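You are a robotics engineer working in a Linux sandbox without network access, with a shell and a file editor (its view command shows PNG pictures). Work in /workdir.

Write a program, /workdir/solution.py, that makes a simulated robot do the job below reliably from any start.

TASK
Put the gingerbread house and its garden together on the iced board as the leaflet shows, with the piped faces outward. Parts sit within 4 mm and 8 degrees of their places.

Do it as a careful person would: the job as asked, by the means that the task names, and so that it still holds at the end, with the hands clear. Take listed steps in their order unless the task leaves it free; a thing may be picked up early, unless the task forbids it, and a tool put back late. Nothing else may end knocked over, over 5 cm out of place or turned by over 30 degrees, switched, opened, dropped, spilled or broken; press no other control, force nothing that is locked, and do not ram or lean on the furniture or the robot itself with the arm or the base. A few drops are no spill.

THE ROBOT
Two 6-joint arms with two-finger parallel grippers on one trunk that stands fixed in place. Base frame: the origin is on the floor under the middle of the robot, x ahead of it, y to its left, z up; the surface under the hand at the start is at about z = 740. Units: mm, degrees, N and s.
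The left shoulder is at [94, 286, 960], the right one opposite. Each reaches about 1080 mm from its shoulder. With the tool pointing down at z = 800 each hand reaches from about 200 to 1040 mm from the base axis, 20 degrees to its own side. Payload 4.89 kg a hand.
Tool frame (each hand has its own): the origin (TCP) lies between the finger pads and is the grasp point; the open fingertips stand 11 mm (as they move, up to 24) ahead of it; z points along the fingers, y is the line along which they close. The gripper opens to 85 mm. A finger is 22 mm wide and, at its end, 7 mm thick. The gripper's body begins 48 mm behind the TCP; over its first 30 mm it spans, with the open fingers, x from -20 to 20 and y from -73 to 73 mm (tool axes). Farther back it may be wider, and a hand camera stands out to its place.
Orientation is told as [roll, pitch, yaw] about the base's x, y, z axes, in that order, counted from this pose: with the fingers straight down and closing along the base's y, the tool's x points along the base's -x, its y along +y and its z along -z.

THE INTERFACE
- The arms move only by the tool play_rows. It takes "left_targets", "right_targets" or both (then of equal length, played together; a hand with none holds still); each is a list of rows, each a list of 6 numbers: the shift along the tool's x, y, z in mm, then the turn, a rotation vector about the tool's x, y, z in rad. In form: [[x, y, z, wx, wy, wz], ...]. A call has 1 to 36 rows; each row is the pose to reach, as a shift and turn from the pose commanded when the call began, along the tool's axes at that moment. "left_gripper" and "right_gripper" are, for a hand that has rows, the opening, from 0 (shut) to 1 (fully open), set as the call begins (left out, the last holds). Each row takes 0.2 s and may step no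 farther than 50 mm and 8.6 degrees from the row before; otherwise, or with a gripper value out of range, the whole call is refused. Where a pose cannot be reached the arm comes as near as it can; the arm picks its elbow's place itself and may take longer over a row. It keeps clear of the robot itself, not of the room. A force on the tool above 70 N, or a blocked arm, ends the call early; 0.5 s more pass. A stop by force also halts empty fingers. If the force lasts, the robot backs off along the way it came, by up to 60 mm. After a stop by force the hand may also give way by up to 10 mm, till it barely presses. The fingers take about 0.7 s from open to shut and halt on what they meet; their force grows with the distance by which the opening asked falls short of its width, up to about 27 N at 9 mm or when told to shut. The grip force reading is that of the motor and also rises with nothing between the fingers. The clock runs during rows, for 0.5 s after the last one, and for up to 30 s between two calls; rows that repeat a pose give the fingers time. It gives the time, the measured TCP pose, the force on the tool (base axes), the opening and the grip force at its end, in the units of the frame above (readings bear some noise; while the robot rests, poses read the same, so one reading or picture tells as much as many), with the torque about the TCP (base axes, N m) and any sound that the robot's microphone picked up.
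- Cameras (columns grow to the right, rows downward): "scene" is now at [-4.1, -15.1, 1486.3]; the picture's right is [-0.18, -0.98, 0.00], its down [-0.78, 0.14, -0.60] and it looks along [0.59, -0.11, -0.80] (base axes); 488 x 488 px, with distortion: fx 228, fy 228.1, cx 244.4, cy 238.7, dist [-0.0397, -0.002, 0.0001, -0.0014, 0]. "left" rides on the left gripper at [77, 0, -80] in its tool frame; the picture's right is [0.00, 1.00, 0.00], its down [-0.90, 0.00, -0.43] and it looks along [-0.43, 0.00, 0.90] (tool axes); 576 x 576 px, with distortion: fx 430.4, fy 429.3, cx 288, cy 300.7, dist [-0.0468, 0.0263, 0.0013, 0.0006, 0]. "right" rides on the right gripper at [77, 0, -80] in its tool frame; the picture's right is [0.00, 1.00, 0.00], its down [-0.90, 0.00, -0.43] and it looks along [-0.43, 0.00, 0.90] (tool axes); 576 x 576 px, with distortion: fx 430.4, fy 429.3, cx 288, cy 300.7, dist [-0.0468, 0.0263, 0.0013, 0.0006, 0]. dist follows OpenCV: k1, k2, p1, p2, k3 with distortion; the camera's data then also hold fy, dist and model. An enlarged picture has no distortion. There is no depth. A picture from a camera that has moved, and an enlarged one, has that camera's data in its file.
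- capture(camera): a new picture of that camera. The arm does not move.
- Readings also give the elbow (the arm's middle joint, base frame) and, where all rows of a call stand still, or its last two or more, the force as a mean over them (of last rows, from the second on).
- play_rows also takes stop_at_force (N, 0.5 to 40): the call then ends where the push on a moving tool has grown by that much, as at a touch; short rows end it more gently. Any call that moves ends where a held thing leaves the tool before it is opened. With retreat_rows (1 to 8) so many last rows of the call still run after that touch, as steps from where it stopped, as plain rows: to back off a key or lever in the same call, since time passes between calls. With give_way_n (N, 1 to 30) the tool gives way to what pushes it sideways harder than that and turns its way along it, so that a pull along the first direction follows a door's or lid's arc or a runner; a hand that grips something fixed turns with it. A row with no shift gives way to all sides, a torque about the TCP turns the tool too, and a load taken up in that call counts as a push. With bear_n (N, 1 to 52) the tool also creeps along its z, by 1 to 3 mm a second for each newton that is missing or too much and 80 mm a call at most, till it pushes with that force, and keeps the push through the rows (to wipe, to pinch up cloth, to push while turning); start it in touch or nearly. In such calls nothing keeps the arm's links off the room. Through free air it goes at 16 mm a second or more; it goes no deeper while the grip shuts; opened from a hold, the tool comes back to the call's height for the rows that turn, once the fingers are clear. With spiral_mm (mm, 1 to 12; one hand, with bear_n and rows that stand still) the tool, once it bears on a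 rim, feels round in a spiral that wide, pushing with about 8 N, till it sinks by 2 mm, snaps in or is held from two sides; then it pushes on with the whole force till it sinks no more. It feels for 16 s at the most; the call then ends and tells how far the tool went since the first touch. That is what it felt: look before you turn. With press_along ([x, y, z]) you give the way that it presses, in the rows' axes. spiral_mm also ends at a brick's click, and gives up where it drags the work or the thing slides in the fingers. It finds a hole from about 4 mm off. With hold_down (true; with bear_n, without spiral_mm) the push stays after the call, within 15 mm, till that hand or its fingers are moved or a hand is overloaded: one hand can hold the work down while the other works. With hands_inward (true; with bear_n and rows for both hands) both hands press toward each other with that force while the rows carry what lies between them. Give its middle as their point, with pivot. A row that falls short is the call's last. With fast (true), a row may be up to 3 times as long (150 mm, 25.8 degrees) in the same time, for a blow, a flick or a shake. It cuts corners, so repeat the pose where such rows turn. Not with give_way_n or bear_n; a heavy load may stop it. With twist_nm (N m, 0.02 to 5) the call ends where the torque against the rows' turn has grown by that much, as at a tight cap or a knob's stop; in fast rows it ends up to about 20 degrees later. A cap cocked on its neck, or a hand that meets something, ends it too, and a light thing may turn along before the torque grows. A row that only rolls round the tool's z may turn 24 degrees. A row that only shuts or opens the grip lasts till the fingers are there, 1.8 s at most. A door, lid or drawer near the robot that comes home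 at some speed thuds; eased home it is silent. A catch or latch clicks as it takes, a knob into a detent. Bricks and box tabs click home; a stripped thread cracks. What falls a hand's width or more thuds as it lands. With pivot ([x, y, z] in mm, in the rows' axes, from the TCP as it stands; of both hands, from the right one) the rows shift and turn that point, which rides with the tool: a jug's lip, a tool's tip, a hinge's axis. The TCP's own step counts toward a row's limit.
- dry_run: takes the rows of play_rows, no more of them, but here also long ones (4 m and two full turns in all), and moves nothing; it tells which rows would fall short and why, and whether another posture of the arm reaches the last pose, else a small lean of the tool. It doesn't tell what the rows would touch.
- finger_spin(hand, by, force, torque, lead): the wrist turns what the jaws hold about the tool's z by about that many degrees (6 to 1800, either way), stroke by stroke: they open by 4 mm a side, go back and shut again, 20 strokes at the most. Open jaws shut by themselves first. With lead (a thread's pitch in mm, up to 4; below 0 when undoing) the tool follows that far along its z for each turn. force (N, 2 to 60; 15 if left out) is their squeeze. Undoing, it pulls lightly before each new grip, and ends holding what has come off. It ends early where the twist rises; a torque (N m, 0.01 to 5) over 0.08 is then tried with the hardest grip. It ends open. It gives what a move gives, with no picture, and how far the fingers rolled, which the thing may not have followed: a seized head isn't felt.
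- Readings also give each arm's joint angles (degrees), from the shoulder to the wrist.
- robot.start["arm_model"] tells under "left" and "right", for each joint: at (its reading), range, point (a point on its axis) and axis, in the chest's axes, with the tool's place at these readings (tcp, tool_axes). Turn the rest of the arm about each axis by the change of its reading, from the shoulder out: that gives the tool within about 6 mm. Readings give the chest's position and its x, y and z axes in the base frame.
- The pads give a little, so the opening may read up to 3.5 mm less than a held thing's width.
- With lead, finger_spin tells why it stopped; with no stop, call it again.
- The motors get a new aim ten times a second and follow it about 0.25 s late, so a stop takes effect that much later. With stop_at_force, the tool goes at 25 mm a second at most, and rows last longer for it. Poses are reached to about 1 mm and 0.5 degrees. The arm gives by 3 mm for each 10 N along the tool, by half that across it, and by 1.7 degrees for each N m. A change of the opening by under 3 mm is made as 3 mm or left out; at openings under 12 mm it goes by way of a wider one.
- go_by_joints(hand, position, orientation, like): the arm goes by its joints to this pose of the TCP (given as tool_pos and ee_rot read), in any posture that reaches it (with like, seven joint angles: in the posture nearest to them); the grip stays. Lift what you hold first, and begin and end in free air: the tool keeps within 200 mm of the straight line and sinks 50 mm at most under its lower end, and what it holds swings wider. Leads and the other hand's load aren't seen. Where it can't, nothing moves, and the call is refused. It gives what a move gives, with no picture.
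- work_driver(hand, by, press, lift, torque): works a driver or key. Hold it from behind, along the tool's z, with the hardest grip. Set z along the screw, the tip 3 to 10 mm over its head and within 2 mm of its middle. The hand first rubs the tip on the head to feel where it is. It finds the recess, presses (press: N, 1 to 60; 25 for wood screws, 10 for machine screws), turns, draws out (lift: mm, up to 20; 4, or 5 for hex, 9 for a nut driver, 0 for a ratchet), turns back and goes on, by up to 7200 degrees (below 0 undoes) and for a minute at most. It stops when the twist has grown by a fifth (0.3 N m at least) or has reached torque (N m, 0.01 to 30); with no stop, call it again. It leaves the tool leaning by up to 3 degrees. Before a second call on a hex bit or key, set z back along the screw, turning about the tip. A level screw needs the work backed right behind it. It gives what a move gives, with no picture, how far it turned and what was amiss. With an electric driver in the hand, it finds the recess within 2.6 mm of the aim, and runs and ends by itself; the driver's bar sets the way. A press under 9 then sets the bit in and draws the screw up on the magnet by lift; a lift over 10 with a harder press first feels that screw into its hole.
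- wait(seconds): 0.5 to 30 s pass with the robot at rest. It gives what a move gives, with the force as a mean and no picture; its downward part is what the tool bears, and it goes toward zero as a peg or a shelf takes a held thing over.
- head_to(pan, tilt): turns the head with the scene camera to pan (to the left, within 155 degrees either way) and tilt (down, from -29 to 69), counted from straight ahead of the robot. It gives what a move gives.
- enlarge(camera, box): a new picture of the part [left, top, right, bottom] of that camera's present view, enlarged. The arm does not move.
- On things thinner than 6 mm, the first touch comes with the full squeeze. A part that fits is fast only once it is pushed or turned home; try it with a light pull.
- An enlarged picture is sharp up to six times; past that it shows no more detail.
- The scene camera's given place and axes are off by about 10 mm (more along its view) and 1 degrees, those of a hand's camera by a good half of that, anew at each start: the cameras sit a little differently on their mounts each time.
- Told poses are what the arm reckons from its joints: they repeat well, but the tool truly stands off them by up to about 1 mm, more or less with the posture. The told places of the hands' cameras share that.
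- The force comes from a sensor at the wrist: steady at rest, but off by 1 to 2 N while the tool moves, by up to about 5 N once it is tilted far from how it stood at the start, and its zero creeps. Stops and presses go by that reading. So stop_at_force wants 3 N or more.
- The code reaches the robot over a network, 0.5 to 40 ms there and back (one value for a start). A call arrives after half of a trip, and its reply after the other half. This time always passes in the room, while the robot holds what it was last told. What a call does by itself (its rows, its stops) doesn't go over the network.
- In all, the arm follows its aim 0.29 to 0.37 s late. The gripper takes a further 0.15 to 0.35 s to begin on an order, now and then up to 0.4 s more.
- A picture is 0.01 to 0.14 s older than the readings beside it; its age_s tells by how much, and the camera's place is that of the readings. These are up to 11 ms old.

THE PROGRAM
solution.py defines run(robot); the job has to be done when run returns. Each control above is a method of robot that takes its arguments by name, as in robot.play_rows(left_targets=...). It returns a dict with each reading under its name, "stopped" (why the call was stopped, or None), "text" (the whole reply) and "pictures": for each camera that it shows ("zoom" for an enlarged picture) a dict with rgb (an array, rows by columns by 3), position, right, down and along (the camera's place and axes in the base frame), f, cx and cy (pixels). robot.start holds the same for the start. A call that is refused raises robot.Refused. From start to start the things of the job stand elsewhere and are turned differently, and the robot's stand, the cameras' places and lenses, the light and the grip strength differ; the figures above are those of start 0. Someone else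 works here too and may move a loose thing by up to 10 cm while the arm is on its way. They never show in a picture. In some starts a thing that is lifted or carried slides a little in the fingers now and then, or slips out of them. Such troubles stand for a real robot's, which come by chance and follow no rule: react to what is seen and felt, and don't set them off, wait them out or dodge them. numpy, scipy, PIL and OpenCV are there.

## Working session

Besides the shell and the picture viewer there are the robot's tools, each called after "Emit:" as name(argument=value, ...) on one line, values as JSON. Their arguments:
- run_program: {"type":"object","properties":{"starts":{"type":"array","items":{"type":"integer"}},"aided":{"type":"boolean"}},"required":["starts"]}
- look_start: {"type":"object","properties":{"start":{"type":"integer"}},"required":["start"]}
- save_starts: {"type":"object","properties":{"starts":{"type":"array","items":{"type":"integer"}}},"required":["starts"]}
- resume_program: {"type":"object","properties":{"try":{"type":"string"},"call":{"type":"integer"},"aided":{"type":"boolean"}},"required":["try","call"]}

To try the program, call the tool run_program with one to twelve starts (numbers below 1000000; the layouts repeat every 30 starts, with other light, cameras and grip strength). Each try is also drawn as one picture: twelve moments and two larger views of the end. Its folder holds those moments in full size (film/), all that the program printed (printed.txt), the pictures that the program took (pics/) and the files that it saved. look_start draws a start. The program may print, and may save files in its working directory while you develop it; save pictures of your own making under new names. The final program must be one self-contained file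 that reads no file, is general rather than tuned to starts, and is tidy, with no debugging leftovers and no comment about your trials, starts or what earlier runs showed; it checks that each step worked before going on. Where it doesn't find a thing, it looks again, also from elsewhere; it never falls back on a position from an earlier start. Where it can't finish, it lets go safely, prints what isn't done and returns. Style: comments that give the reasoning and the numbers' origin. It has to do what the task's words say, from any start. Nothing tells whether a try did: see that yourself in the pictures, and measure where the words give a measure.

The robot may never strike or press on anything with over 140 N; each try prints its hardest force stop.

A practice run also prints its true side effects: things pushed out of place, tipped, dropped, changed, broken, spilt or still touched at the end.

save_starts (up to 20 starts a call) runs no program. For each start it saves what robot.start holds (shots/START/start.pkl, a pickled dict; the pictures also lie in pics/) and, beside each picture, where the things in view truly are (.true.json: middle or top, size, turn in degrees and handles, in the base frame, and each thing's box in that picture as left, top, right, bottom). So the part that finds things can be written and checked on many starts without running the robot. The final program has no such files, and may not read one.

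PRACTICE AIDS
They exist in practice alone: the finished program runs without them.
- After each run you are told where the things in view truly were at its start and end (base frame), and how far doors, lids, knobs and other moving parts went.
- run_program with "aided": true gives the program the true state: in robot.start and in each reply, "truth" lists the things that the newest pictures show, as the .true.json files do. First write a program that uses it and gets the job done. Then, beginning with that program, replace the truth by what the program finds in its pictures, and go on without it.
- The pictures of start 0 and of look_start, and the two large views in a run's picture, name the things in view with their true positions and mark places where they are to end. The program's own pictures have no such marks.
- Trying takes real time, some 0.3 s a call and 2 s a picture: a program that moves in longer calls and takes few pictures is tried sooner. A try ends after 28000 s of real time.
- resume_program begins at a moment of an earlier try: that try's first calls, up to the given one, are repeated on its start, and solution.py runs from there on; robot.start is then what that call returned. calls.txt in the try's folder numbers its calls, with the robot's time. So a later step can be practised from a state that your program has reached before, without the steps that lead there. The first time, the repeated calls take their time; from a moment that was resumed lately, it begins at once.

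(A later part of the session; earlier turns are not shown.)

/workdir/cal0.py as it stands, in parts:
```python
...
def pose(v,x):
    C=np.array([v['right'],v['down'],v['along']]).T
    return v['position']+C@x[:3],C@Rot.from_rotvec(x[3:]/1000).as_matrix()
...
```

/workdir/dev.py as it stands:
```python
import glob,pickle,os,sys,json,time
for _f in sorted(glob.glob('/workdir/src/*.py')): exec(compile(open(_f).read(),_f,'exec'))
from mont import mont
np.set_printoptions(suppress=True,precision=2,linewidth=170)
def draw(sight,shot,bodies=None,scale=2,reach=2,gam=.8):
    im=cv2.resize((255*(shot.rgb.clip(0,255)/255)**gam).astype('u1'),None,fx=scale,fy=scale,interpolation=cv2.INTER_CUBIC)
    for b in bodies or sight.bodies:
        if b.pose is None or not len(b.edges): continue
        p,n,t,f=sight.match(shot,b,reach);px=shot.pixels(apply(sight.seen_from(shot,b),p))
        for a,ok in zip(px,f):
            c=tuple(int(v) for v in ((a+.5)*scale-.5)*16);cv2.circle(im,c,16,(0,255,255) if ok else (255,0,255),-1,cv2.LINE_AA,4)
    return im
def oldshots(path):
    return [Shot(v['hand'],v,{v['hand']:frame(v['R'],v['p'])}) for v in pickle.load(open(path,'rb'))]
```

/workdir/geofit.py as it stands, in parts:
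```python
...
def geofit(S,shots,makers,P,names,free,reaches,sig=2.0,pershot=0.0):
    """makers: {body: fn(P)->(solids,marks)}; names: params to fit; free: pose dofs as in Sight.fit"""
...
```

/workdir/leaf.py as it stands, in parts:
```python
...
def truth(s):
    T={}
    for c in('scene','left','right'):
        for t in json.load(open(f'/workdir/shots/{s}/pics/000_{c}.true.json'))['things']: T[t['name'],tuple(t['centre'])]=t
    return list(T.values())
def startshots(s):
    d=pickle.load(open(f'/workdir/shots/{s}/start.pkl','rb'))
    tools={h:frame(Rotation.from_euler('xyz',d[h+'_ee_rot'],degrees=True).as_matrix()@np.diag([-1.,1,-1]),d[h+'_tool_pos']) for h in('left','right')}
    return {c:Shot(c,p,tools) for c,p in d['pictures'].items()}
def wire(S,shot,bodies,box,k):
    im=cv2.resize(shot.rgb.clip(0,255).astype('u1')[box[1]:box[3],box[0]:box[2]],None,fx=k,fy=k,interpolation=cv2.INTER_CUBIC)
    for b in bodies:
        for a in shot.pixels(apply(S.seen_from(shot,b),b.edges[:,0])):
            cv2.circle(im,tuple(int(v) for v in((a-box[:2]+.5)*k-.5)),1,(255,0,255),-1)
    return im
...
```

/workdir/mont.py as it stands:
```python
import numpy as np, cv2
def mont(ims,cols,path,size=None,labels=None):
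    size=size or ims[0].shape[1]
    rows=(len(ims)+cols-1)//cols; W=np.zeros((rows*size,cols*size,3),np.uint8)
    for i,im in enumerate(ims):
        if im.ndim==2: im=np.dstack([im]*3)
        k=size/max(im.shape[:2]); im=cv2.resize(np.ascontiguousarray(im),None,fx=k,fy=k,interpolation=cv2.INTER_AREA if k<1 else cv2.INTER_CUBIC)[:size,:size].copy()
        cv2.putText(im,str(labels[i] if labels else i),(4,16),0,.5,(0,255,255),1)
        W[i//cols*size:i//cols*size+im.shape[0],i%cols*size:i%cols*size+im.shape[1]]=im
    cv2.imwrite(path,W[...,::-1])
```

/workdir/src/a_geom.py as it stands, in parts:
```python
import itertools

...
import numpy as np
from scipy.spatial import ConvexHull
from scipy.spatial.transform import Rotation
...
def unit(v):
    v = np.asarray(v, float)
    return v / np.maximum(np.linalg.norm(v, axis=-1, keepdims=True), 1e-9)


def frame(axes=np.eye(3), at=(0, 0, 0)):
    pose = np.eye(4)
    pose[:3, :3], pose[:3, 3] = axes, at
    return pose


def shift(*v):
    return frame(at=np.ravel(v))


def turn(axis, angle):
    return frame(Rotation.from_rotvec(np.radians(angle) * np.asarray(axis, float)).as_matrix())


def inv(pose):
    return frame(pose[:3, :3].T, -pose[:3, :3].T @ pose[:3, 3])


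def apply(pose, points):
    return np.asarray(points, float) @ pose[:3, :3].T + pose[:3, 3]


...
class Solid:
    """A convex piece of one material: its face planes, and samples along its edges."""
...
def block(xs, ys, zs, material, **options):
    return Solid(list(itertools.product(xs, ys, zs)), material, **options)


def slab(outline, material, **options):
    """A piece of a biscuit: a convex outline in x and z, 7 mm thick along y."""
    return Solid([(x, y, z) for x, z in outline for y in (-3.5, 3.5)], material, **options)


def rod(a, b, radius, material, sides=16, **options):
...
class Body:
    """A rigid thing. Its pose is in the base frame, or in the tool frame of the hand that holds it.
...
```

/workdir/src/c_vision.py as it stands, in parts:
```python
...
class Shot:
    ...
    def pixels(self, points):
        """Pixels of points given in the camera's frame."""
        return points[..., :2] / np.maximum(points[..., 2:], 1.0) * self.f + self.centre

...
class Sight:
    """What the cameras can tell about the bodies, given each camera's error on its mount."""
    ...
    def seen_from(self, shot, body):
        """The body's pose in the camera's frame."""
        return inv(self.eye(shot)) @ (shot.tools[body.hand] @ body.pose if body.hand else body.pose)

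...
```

View /workdir/pics/a.png

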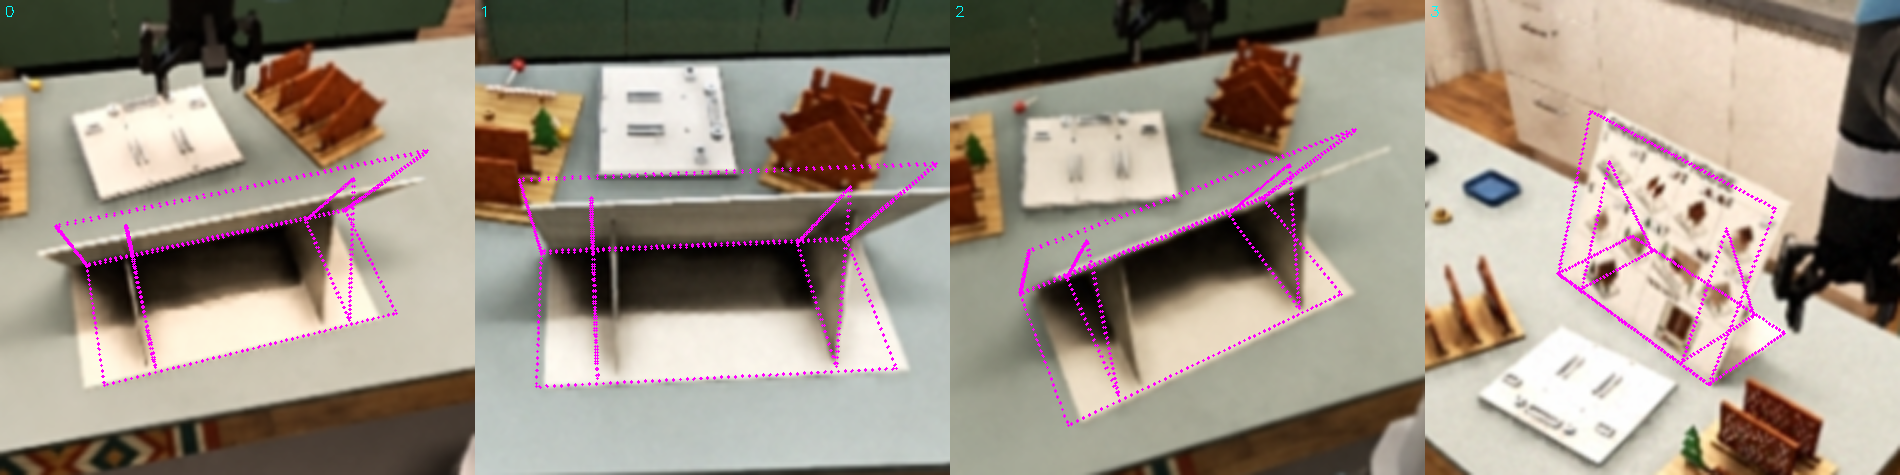

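```bash
cd /workdir
cat > src/b_model.py <<'E'


# -------------------------------------------------------------------- models
# Sizes were measured on enlarged pictures of the kit. Every thing has z up and its front (the piped face,
# the garden, the leaflet's print) toward -y; the origin is in the middle of its underside.

TABLE = 740.0
FLOOR = 16.0          # the top of the icing sheet over the table
RACK_FLOOR = 10.0
HOUSE = 30.0          # y of the house's middle on the board
GABLE_SLOT = 41.0     # the walls' slots lie this far either side of their middle
APEX = 125.0          # the gables' height; they slope at 45 degrees down to their hooks
ROOF = 94.0           # a roof's length down the slope, which is also that from apex to hook
BALL = 11.0           # a lollipop's radius
STICK = 48.5          # from the middle of the ball to the tip of the stick


def mirrored(outline):
    return [outline, [(-x, z) for x, z in outline]]


def rectangle(left, right, bottom, top):
    return [(left, bottom), (right, bottom), (right, top), (left, top)]


def wall_solids():
    pieces = [rectangle(-60, 60, 0, 33), [(-36.5, 33), (36.5, 33), (36.5, 66), (34.5, 70), (-34.5, 70), (-36.5, 66)],
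              *mirrored([(45.5, 33), (60, 33), (60, 70), (47.5, 70), (45.5, 66)])]
    return [slab(piece, "biscuit", spacing=2.5) for piece in pieces]


def gable_solids():
    pieces = [rectangle(-35.5, 35.5, 0, 37), *mirrored(rectangle(44.5, 58, 0, 37)),
              [(-58, 37), (58, 37), (73, 52), (0, APEX), (-73, 52)],
              *mirrored([(66.8, 58.2), (73, 52), (79, 58), (72.8, 64.2)])]
    return [slab(piece, "biscuit", spacing=2.5) for piece in pieces]


def roof_solids():
    return [slab(rectangle(-65, 65, 0, ROOF), "biscuit", spacing=2.5)]


def tree_solids(height):
    tier = (height - 16) / 3
    pieces = [rectangle(-10, 10, 0, 16)]
    for i, (lower, upper) in enumerate(((23, 11), (17, 7.5), (11.5, 0.05))):
        z = 16 + i * tier
        pieces.append([(-lower, z), (lower, z), (upper, z + tier), (-upper, z + tier)])
    return [slab(piece, "green", spacing=2) for piece in pieces]


def fence_solids():
    pickets = [[(x - 7, 0), (x + 7, 0), (x + 7, 30), (x, 36), (x - 7, 30)] for x in (-21, -7, 7, 21)]
    return [slab(picket, "biscuit", spacing=2) for picket in pickets]


def candy_solids():
    """The candy stick; its origin is in its middle."""
    return [rod((-60, 0, 0), (60, 0, 0), 5, "sugar", spacing=2)]


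def lollipop_solids(colour):
    """A lollipop; its origin is in the middle of the ball, and the stick points along -z."""
    k = np.arange(150) + 0.5
    height, angle = 1 - 2 * k / len(k), k * np.pi * (3 - 5 ** 0.5)
    ball = np.c_[np.sqrt(1 - height ** 2) * np.cos(angle), np.sqrt(1 - height ** 2) * np.sin(angle), height]
    return [Solid(ball * (BALL + 0.1), colour), rod((0, 0, -STICK), (0, 0, 1 - BALL), 2.75, "sugar", spacing=1.5)]


def piped(a, b, width):
    """A round-topped ridge of icing on the board; only its long edges are sharp enough to fit."""
    a, b = np.array([*a, 0.0]), np.array([*b, 0.0])
    across, radius = np.cross(Z, unit(b - a)), width / 2
    profile = [(-radius, FLOOR), (radius, FLOOR)]
    profile += [(radius * np.cos(t), 26.5 - radius + radius * np.sin(t)) for t in np.linspace(0, np.pi, 9)]
    ridge = Solid([end + across * x + Z * z for end in (a, b) for x, z in profile], "icing", spacing=3)
    ridge.edges = ridge.edges[np.abs(ridge.edges[:, 1] @ unit(b - a)) > 0.99]
    return ridge


def disc(x, y, z, radius, material):
    return rod((x, y, z - 0.02), (x, y, z), radius, material, sides=24)


def make_board():
    solids = [block((-130, 130), (-105, 105), (0, FLOOR), "board", fitted=False)]
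    marks = [block((-127.8, 127.8), (-102.8, 102.8), (FLOOR - 0.02, FLOOR), "bright")]
    for x, y, half in ((-100, -50, 14), (100, -50, 14), (0, -82, 31.5)):  # sockets of the trees and the fence
        for side in (-1, 1):
            solids.append(piped((x - half + 4, y + side * 6.7), (x + half - 4, y + side * 6.7), 4.6))
            solids.append(piped((x + side * half, y - 6), (x + side * half, y + 6), 4.6))
    for side, other in itertools.product((-1, 1), repeat=2):  # the walls' grooves, and the beads at their ends
        x = side * 40 + other * 7.1
        solids.append(piped((x, HOUSE - 26), (x, HOUSE + 26), 5.5))
        y = HOUSE + other * 65.2
        solids.append(rod((side * 40, y, FLOOR), (side * 40, y, 22), 4, "icing", sides=12))
    for x in (-53, 53):  # the lollipops' sockets
        solids.append(rod((x, -80, FLOOR), (x, -80, 28.4), 10, "icing", fitted=False))
        marks += [disc(x, -80, 30, 10, "rim"), disc(x, -80, 28.5, 3.4, "hole")]
    return Body("board", solids, marks)


def rack_solids(half_x, half_y, half_rail, slots):
    solids = [block((-half_x, half_x), (-half_y, half_y), (0, RACK_FLOOR), "wood")]
    return solids + [block((-half_rail, half_rail), (y + side * 4.1, y + side * 10.1), (RACK_FLOOR, 22), "wood",
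                           fitted=False) for y in slots for side in (-1, 1)]


def make_house_rack():
    return Body("house rack", rack_solids(75, 115, 65, (-90, -30, 30, 90)))


def make_garden_rack():
    solids, marks = rack_solids(100, 140, 75, (0, 60, 120)), []
    for side in (-1, 1):  # two holders for lollipops, and the candy stick's cradle
        solids.append(rod((side * 40, -60, RACK_FLOOR), (side * 40, -60, 24), 9, "wood", fitted=False))
        marks += [disc(side * 40, -60, 25, 9, "rim"), disc(side * 40, -60, 24.1, 3.4, "hole")]
        solids.append(block((side * 31, side * 39), (-124, -106), (RACK_FLOOR, 20), "wood", fitted=False))
    return Body("garden rack", solids, marks)


def make_leaflet():
    panel = Solid([(x, y + d, z) for x in (-210, 210) for y, z in ((-96, 0), (55, 264)) for d in (0, 3)], "paper", 8)
    props = [Solid([(x + d, y, z) for d in (-1, 1) for y, z in ((-90, 2), (70, 2), (30, 212))], "paper", fitted=False)
             for x in (-126, 126)]
    return Body("leaflet", [panel, block((-210, 210), (-96, 96), (0, 1.5), "paper", spacing=8), *props])


class Part(Body):
    """A piece of the kit: where its rack holds it at first, and where the leaflet puts it on the board."""

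    def __init__(self, name, kind, solids, rack=None, racked=None, place=None):
        super().__init__(name, solids)
        self.kind, self.rack, self.racked, self.place = kind, rack, racked, place


def make_parts(house_rack, garden_rack):
    """The parts in the order of the leaflet's steps 2 to 8. Left and right are as seen from the garden."""
    def slot(x, y):
        return shift(x, y, RACK_FLOOR)

    def stand(x, y, angle=0):
        return shift(x, y, FLOOR) @ turn(Z, angle)

    def slope(side):  # the roof's upper inner edge lies on the apexes
        return shift(0, HOUSE, FLOOR + APEX) @ turn(Z, 90 * side) @ turn(X, -45) @ shift(0, -3.5, -ROOF)

    ridge = shift(0, HOUSE, FLOOR + APEX + 5 * 2 ** 0.5) @ turn(Z, 90)  # in the V between the roofs' edges
    return [
        Part("right wall", "wall", wall_solids(), house_rack, slot(0, -90), stand(40, HOUSE, 90)),
        Part("left wall", "wall", wall_solids(), house_rack, slot(0, -30), stand(-40, HOUSE, -90)),
        Part("door gable", "gable", gable_solids(), house_rack, slot(0, 30), stand(0, HOUSE - GABLE_SLOT)),
        Part("window gable", "gable", gable_solids(), house_rack, slot(0, 90), stand(0, HOUSE + GABLE_SLOT, 180)),
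        Part("right roof", "roof", roof_solids(), garden_rack, slot(0, 60), slope(1)),
        Part("left roof", "roof", roof_solids(), garden_rack, slot(0, 120), slope(-1)),
        Part("candy stick", "candy", candy_solids(), garden_rack, shift(0, -115, 25), ridge),
        Part("tall tree", "tree", tree_solids(88), garden_rack, slot(-70, 0), stand(-100, -50)),
        Part("short tree", "tree", tree_solids(60), garden_rack, slot(70, 0), stand(100, -50)),
        Part("fence", "fence", fence_solids(), garden_rack, slot(0, 0), stand(0, -82)),
        Part("red lollipop", "lollipop", lollipop_solids("red"), place=shift(-53, -80, FLOOR + STICK)),
        Part("yellow lollipop", "lollipop", lollipop_solids("yellow"), place=shift(53, -80, FLOOR + STICK)),
    ]
E
cat > src/d_arm.py <<'E'


# ---------------------------------------------------------- arms and grippers
# Link lengths are those of robot.start["arm_model"]; the joint that never moves is left out.

HANDS = ("left", "right")
UPPER_ARM, FOREARM, WRIST, HAND_LENGTH, OFFSET = 425.0, 392.0, 100.0, 242.0, 134.0
DOWN = np.diag([-1.0, 1.0, -1.0])  # the tool's axes at roll = pitch = yaw = 0
# Inside the joints' ranges, and clear of the stretched elbow and the straight wrist, where the arm is hard to steer.
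JOINT_LOW = np.array([-120, -60, 14, -55, 22, -170])
JOINT_HIGH = np.array([120, 105, 150, 200, 158, 170])
# The hand camera in the tool frame: the picture's right, down and view, and its place.
CAMERA = frame(np.array([[0, 1, 0], [-0.9018, 0, -0.4322], [-0.4322, 0, 0.9018]]).T, (76.9, 0, -79.1))


def shoulder_of(hand):
    return np.array([60.0, -420.0 if hand == "right" else 420.0, 960.0])


def dot(a, b):
    return np.sum(a * b, -1)


def joints_for(hand, tools):
    """Joint angles (..., 6) with the elbow up for tool poses (..., 4, 4); NaN where the arm is too short."""
    side = 1 if hand == "right" else -1
    x, z = tools[..., :3, 0], tools[..., :3, 2]
    wrist = tools[..., :3, 3] - HAND_LENGTH * z - shoulder_of(hand)
    with np.errstate(invalid="ignore"):
        swing = np.arctan2(wrist[..., 1], wrist[..., 0])
        swing = swing - np.arcsin(OFFSET * side / np.linalg.norm(wrist[..., :2], axis=-1))
        out = np.stack([np.cos(swing), np.sin(swing), 0 * swing], -1)
        across = np.cross(Z, out)
        link = unit(np.cross(z, across))
        forearm_end = wrist - WRIST * link
        far, high = dot(forearm_end, out), forearm_end[..., 2]
        elbow = np.arccos((far ** 2 + high ** 2 - UPPER_ARM ** 2 - FOREARM ** 2) / (2 * UPPER_ARM * FOREARM))
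    lift = np.arctan2(far, high) - np.arctan2(FOREARM * np.sin(elbow), UPPER_ARM + FOREARM * np.cos(elbow))
    nod = lift + elbow - np.arctan2(-link[..., 2], dot(link, out))
    lean = np.arccos(np.clip(side * dot(z, across), -1, 1))
    roll = side * np.arctan2(-dot(x, np.cross(z, link)), -dot(x, link))
    return np.degrees(np.stack([side * swing, lift, elbow, nod, lean, roll], -1))


def in_range(joints):
    return np.all((joints >= JOINT_LOW) & (joints <= JOINT_HIGH), -1)


def skeleton(hand, joints):
    """Tool poses, and the arm's links as (start, end, radius), for joint angles (..., 6)."""
    side = 1 if hand == "right" else -1
    swing, lift, elbow, nod, lean, roll = np.moveaxis(np.radians(joints)[..., None], -2, 0)
    out = np.cos(swing) * X + np.sin(side * swing) * Y
    across = side * np.cross(Z, out)
    pitch = lift + elbow - nod
    link = out * np.cos(pitch) - Z * np.sin(pitch)
    z = across * np.cos(lean) - (Z * np.cos(pitch) + out * np.sin(pitch)) * np.sin(lean)
    x = -link * np.cos(roll) - np.cross(z, link) * np.sin(side * roll)
    root = shoulder_of(hand) + 0 * out
    bend = root + UPPER_ARM * (out * np.sin(lift) + Z * np.cos(lift))
    end = bend + FOREARM * (out * np.sin(lift + elbow) + Z * np.cos(lift + elbow))
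    wrist = end + OFFSET * across + WRIST * link
    tools = np.tile(np.eye(4), (*x.shape[:-1], 1, 1))
    tools[..., :3, :] = np.stack([x, np.cross(z, x), z, wrist + HAND_LENGTH * z], -1)
    links = [(root + 138 * across, bend + 138 * across, 56), (bend + 150 * across, bend, 62),
             (bend + 7 * across, end + 7 * across, 44), (end - 10 * across, end + OFFSET * across, 44),
             (end + OFFSET * across - 15 * link, wrist, 44), (wrist - 15 * z, wrist + 105 * z, 42)]
    return tools, links


def tip_reach(opening):
    """How far the fingertips stand ahead of the TCP: they swing on 57 mm links."""
    return 24.4 - 57 + np.sqrt(57 ** 2 - (opening / 2 - 6.2) ** 2)


def finger_joints(opening):
    """The outer link of a finger, from the fingertip's end to the knuckle, as (y, z) in the tool frame."""
    share = opening / 85
    return (opening / 2 + 25, tip_reach(opening) - 51), (57 + 22 * share - 10 * share ** 2, -62 - 28 * share)


@functools.lru_cache(None)
def gripper_balls(opening):
    """Balls (x, y, z, radius) that fill the gripper with its camera; taken from pictures of one hand by the other."""
    face, tip = opening / 2, tip_reach(opening)
    near, knuckle = np.array(finger_joints(opening))
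    half = [(x, face + 3.3, tip - z, 3.3) for x in (-7.7, -2.6, 2.6, 7.7) for z in (3.3, 9, 16, 25, 34)]
    half += [(x, face + y, tip - 0.8, 0.3) for x in (-10, 0, 10) for y in (0.3, 6.3)]
    half += [(x, face + 8.5, tip - z, 4.3) for x in (-4, 4) for z in (11, 19, 27, 35)]
    half += [(x, face + y, tip - z, 6.5) for x in (-8, 8) for y, z in ((7, 44), (15, 49))]
    half += [(x, *(near + (knuckle - near) * k), 7.5) for x in (-9, 9) for k in np.linspace(0, 1, 6)]
    half += [(x, face + 7 + (6 - face) * k, tip - 54 + (-16 - tip) * k, 6.5) for x in (-13, 13) for k in (0, 0.5, 1)]
    half += [(x, y, z, 11) for x in (-9, 9) for y, z in ((10, -59), (22, -68), (32, -83))]
    half += [(0, (knuckle[0] + 36) / 2, (knuckle[1] - 88) / 2, 13)]
    body = [(0, 0, z, 40) for z in (-126, -150)] + [(x, 0, z, 22) for x, z in ((-40, -97), (-40, -112), (83, -95))]
    return np.array(half + [(x, -y, z, r) for x, y, z, r in half] + body + [(55, 0, -115, 12)])


def robot_balls(hand, joints, opening):
    """Tool poses (n, 4, 4), and centres (n, m, 3) and radii (m) of balls that fill an arm with its gripper."""
    tools, links = skeleton(hand, joints)
    gripper = gripper_balls(round(opening))
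    centres = [gripper[:, :3] @ tools[:, :3, :3].transpose(0, 2, 1) + tools[:, None, :3, 3]]
    radii = [gripper[:, 3]]
    for (start, end, radius), count in zip(links, (8, 3, 14, 5, 4, 4)):
        centres.append(start[:, None] + (end - start)[:, None] * np.linspace(0, 1, count)[:, None])
        radii.append(np.full(count, radius))
    return tools, np.concatenate(centres, 1), np.concatenate(radii)


@functools.lru_cache(None)
def skin(body):
    """A search tree of points all over a body's surface."""
    spacing, points = max(1.5, body.radius / 70), []
    for solid in body.solids:
        for a, b, c in solid.corners[ConvexHull(solid.corners).simplices]:
            u, v = np.meshgrid(*(np.linspace(0, 1, int(np.linalg.norm(p - a) / spacing) + 2) for p in (b, c)))
            points.append((a + u[..., None] * (b - a) + v[..., None] * (c - a))[u + v <= 1.001])
    return cKDTree(thinned(np.concatenate(points), spacing * 0.7))


def thinned(points, cell):
    return points[np.unique(np.round(points / cell), axis=0, return_index=True)[1]]


@functools.lru_cache(None)
def load_balls(body):
    """Points on a carried body, about 8 mm apart; balls of 5 mm round them cover it."""
    return thinned(skin(body).data, 8)


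def clearance(centres, radii, bodies, far=40.0):
    """For n sets of balls: the least gap of each set to the table and the bodies, up to `far`."""
    least = np.minimum((centres[..., 2] - radii).min(1) - TABLE, far)
    for body in bodies:
        # The leaflet is known least well, and it is the arm's bulky links that pass it.
        extra = 8.0 if body.name == "leaflet" else 0.0
        local = apply(inv(body.pose), centres)
        outside = np.maximum(body.corners.min(0) - local, local - body.corners.max(0)).clip(0)
        rows, columns = np.nonzero(np.linalg.norm(outside, axis=2) - radii - extra < least[:, None])
        if len(rows):
            distance = skin(body).query(local[rows, columns], distance_upper_bound=far + 75)[0]
            np.minimum.at(least, rows, distance - radii[columns] - extra)
    return least
E
sed -i 's/^import itertools/import functools\nimport itertools/; s/from scipy.spatial import ConvexHull/from scipy.spatial import ConvexHull, cKDTree/' src/a_geom.py
cat > tw.py <<'E'
from leaf import *
def world(s):
    """true world for layout s"""
    T=truth(s);P=lambda t:shift(*t['centre'][:2],740)@turn(Z,t['yaw'])
    board,A,B,leaf=KIT
    board.pose=P([t for t in T if t['name'][:4]=='iced'][0])
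    l=[t for t in T if t['name']=='leaflet'];leaf.pose=P(l[0] if l else dict(centre=[980,-53],yaw=-141))
    A.pose=P([t for t in T if t['name']=='door gable'][0])@shift(0,-30,0)
    a,b=[[t for t in T if t['name'].startswith(k)][0] for k in('tall','short')]
    B.pose=P(dict(centre=(np.array(a['centre'])+b['centre'])/2,yaw=a['yaw']))
    for p in PARTS:
        p.hand=None
        if p.rack: p.pose=p.rack.pose@p.racked
        else:
            t=[t for t in T if t['name']==p.name];p.pose=None
            if t: t=t[0];p.truth=t;p.pose=shift(t['centre'])@turn(Z,t['yaw']+YO)@turn(Y,t['tilt'])@shift(0,0,30-11.5)
    return KIT,PARTS
YO=0
KIT=[make_board(),make_house_rack(),make_garden_rack(),make_leaflet()];PARTS=make_parts(*KIT[1:3])
if __name__=='__main__':
    for h in HANDS:
        q=np.array([[10,30,60,100,70,40.]]);t,_=skeleton(h,q);print(joints_for(h,t))
    print(joints_for('right',frame(Rotation.from_euler('xyz',[-0.1,-35,-45],degrees=True).as_matrix()@DOWN,[760.3,108.7,1000.3])))
    ims=[];S=Sight()
    for s in(0,1,2,4,7,12,16,27,29,15,9,23):
        K,P=world(s);sh=startshots(s)['left'];S.bodies=[]
        L=[p for p in P[-2:] if p.pose is not None]
        c=sh.pixels(apply(S.seen_from(sh,K[2]),[0,0,0])).astype(int).clip(170,406)
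        ims.append(wire(S,sh,L,np.r_[c-170,c+170],1.4));print(s,[(p.truth['yaw'],p.truth['tilt'],apply(inv(K[2].pose),p.truth['centre']).round().tolist()) for p in L])
    mont(ims,4,'pics/a.png')
E
python3 tw.py
```

```text
[[ 10.  30.  60. 100.  70.  40.]]
[[ 10.  30.  60. 100.  70.  40.]]
[ 37.29  59.99  27.55  92.79 124.65  80.68]
0 [(9.0, 80, [18.0, 186.0, 8.0]), (-58.0, 79, [-109.0, -178.0, 8.0])]
1 [(-129.0, 67, [-105.0, 89.0, 14.0]), (178.0, 80, [-153.0, -64.0, 8.0])]
2 [(68.0, 80, [34.0, -180.0, 8.0]), (-70.0, 80, [-80.0, -46.0, 18.0])]
4 [(-11.0, 80, [22.0, -70.0, 18.0]), (65.0, 80, [-130.0, 195.0, 8.0])]
7 [(-10.0, 96, [-97.0, -55.0, 13.0]), (-162.0, 80, [-137.0, -179.0, 8.0])]
12 [(112.0, 67, [-107.0, 100.0, 14.0]), (-120.0, 93, [108.0, -60.0, 12.0])]
16 [(-161.0, 80, [-207.0, -134.0, 8.0]), (1.0, 97, [-94.0, 38.0, 14.0])]
27 [(-14.0, 98, [-94.0, 82.0, 14.0]), (-180.0, 80, [139.0, -71.0, 8.0])]
29 [(-25.0, 94, [-103.0, 65.0, 13.0]), (-1.0, 80, [-70.0, 174.0, 8.0])]
15 [(108.0, 80, [63.0, -46.0, 18.0]), (1.0, 80, [-126.0, 149.0, 8.0])]
9 [(-46.0, 67, [108.0, 68.0, 14.0]), (-11.0, 80, [-44.0, 89.0, 18.0])]
23 [(-92.0, 80, [-23.0, 187.0, 8.0]), (-108.0, 80, [-68.0, -50.0, 18.0])]
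```

View /workdir/pics/a.png

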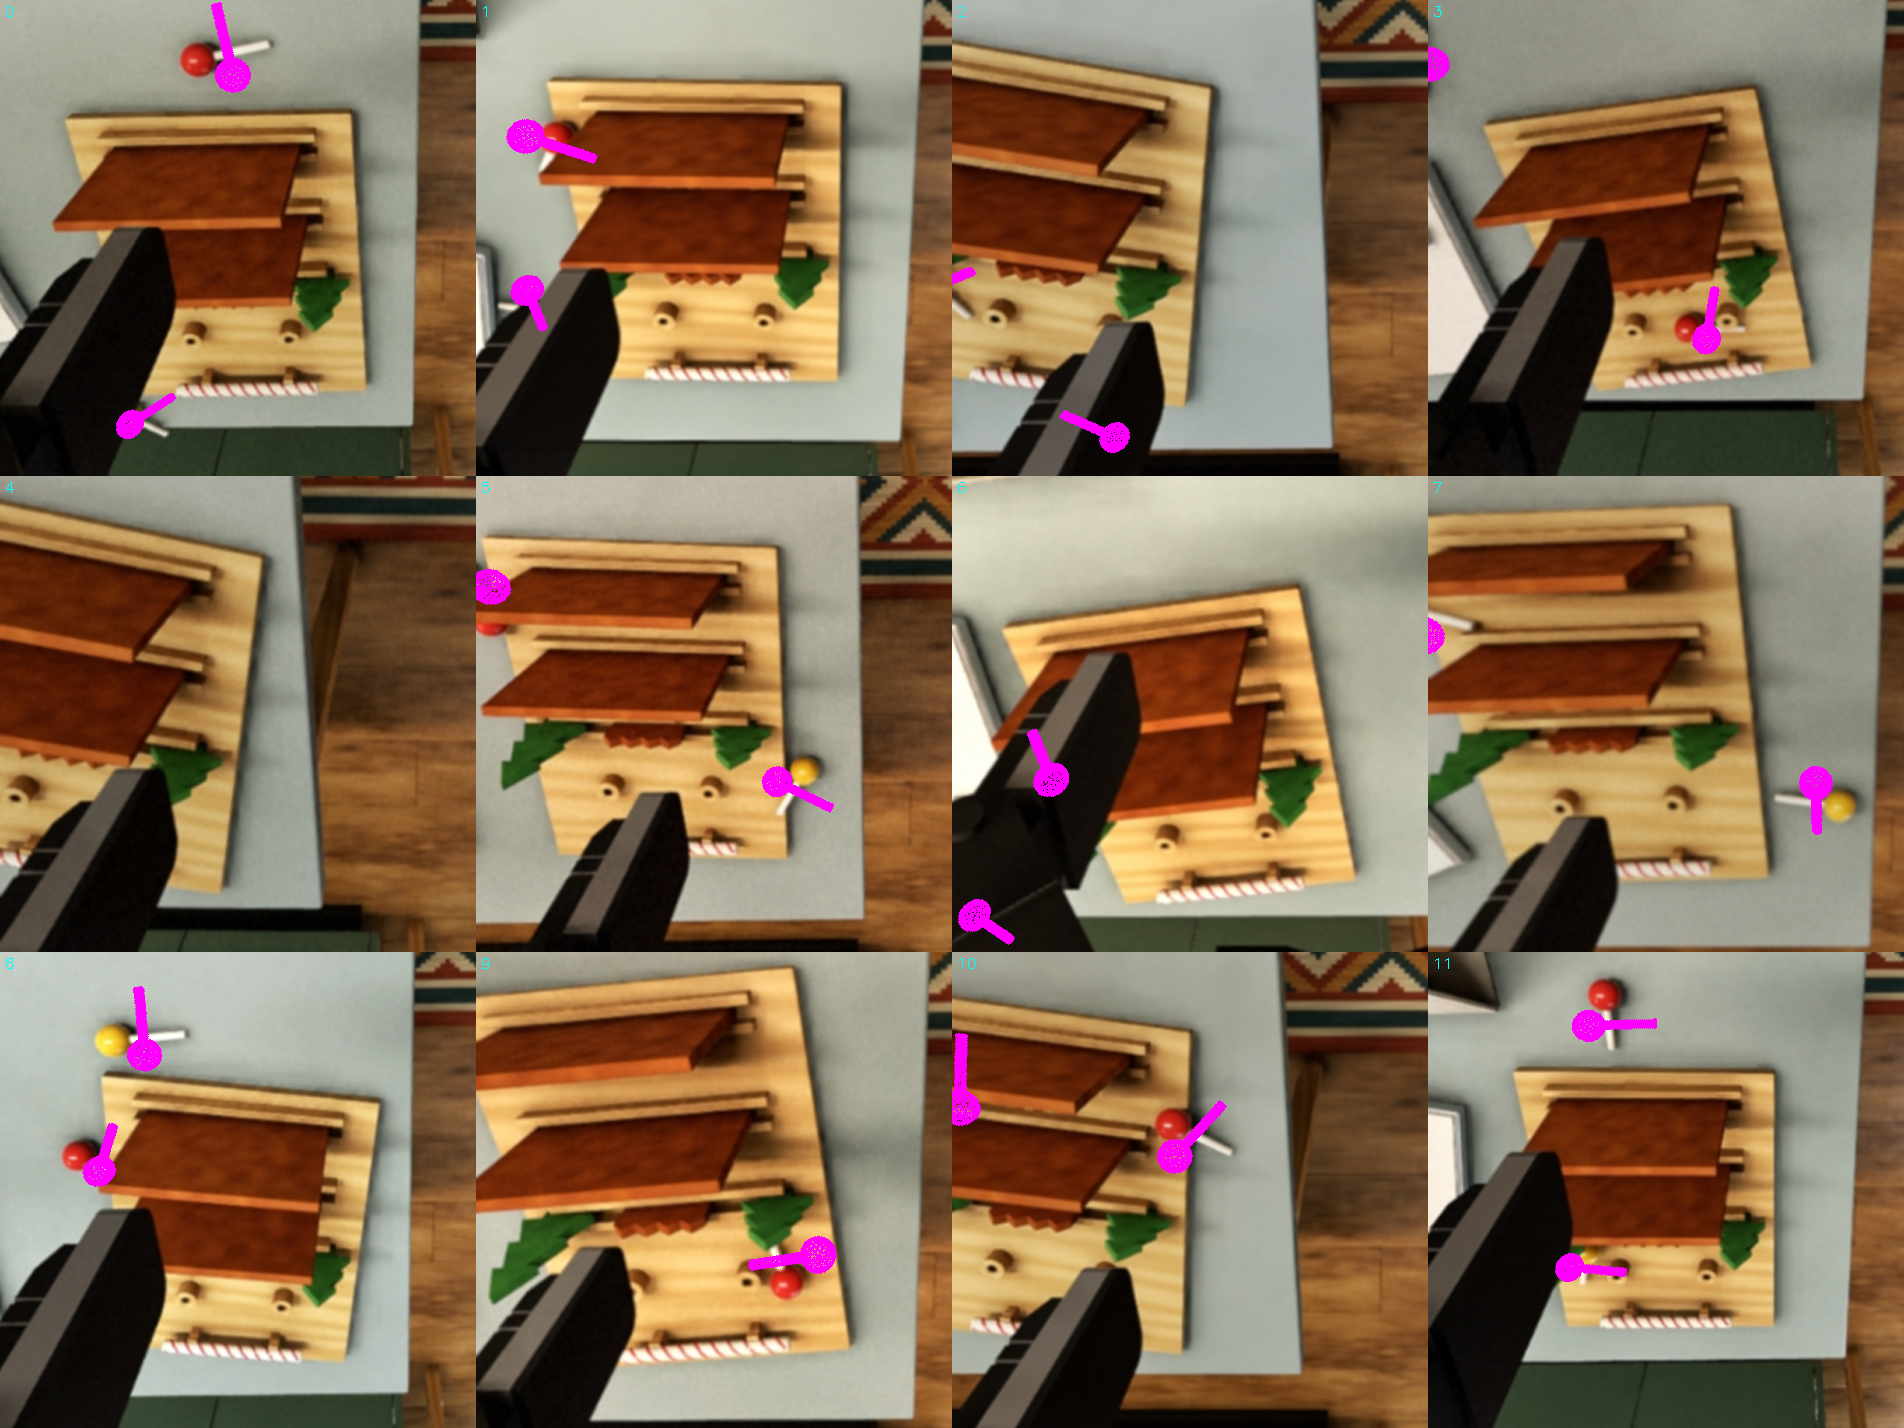

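```bash
cd /workdir && ls -la . src runs && wc -l src/*.py
```

```text
.:
total 116
drwxr-xr-x  7 agent agent 4096 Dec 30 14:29 .
drwxr-xr-x 22 root  root  4096 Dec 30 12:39 ..
-rw-r--r--  1 agent agent  293 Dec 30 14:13 cal0.pkl
-rw-r--r--  1 agent agent 1884 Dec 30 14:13 cal0.py
-rw-r--r--  1 agent agent  196 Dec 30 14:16 cal1.pkl
-rw-r--r--  1 agent agent 1231 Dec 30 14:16 cal1.py
-rw-r--r--  1 agent agent 2317 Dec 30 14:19 cal2.py
-rw-r--r--  1 agent agent 1402 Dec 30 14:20 cal3.pkl
-rw-r--r--  1 agent agent  679 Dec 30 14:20 cal3.py
-rw-r--r--  1 agent agent 1402 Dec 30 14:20 cal3_14_12.pkl
-rw-r--r--  1 agent agent 1402 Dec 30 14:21 cal3_15_14.pkl
-rw-r--r--  1 agent agent 1402 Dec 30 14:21 cal3_16_12.pkl
-rw-r--r--  1 agent agent 1402 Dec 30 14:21 cal3_16_15.pkl
-rw-r--r--  1 agent agent  871 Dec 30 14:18 dev.py
-rw-r--r--  1 agent agent 2915 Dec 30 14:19 geofit.py
-rw-r--r--  1 agent agent 1777 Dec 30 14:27 leaf.py
-rw-r--r--  1 agent agent 3619 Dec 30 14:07 lib0.py
-rw-r--r--  1 agent agent  629 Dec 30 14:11 mont.py
drwxr-xr-x  2 agent agent 4096 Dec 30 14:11 pics
-rw-r--r--  1 agent agent 1526 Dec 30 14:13 rect.py
drwxr-xr-x  9 agent agent 4096 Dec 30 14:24 runs
drwxr-xr-x 32 agent agent 4096 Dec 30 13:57 shots
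-rw-r--r--  1 agent agent 6230 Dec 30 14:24 solution.py
drwxr-xr-x  2 agent agent 4096 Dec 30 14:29 src
drwxr-xr-x  3 agent agent 4096 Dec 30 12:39 start0
-rw-r--r--  1 agent agent 1014 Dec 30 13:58 tab.py
-rw-r--r--  1 agent agent 1682 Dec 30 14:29 tw.py

runs:
total 36
drwxr-xr-x 9 agent agent 4096 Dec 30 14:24 .
drwxr-xr-x 7 agent agent 4096 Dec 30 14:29 ..
drwxr-xr-x 3 agent agent 4096 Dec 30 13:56 002_start1
drwxr-xr-x 4 agent agent 4096 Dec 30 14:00 004_start10
drwxr-xr-x 4 agent agent 4096 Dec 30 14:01 005_start10
drwxr-xr-x 4 agent agent 4096 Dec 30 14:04 006_start10
drwxr-xr-x 4 agent agent 4096 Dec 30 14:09 007_start0
drwxr-xr-x 4 agent agent 4096 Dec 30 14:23 008_start0
drwxr-xr-x 4 agent agent 4096 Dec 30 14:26 009_start0

src:
total 44
drwxr-xr-x 2 agent agent 4096 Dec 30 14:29 .
drwxr-xr-x 7 agent agent 4096 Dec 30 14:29 ..
-rw-r--r-- 1 agent agent 5116 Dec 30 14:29 a_geom.py
-rw-r--r-- 1 agent agent 8138 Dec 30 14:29 b_model.py
-rw-r--r-- 1 agent agent 9106 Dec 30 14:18 c_vision.py
-rw-r--r-- 1 agent agent 7550 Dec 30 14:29 d_arm.py
  132 src/a_geom.py
  162 src/b_model.py
  167 src/c_vision.py
  144 src/d_arm.py
  605 total
```

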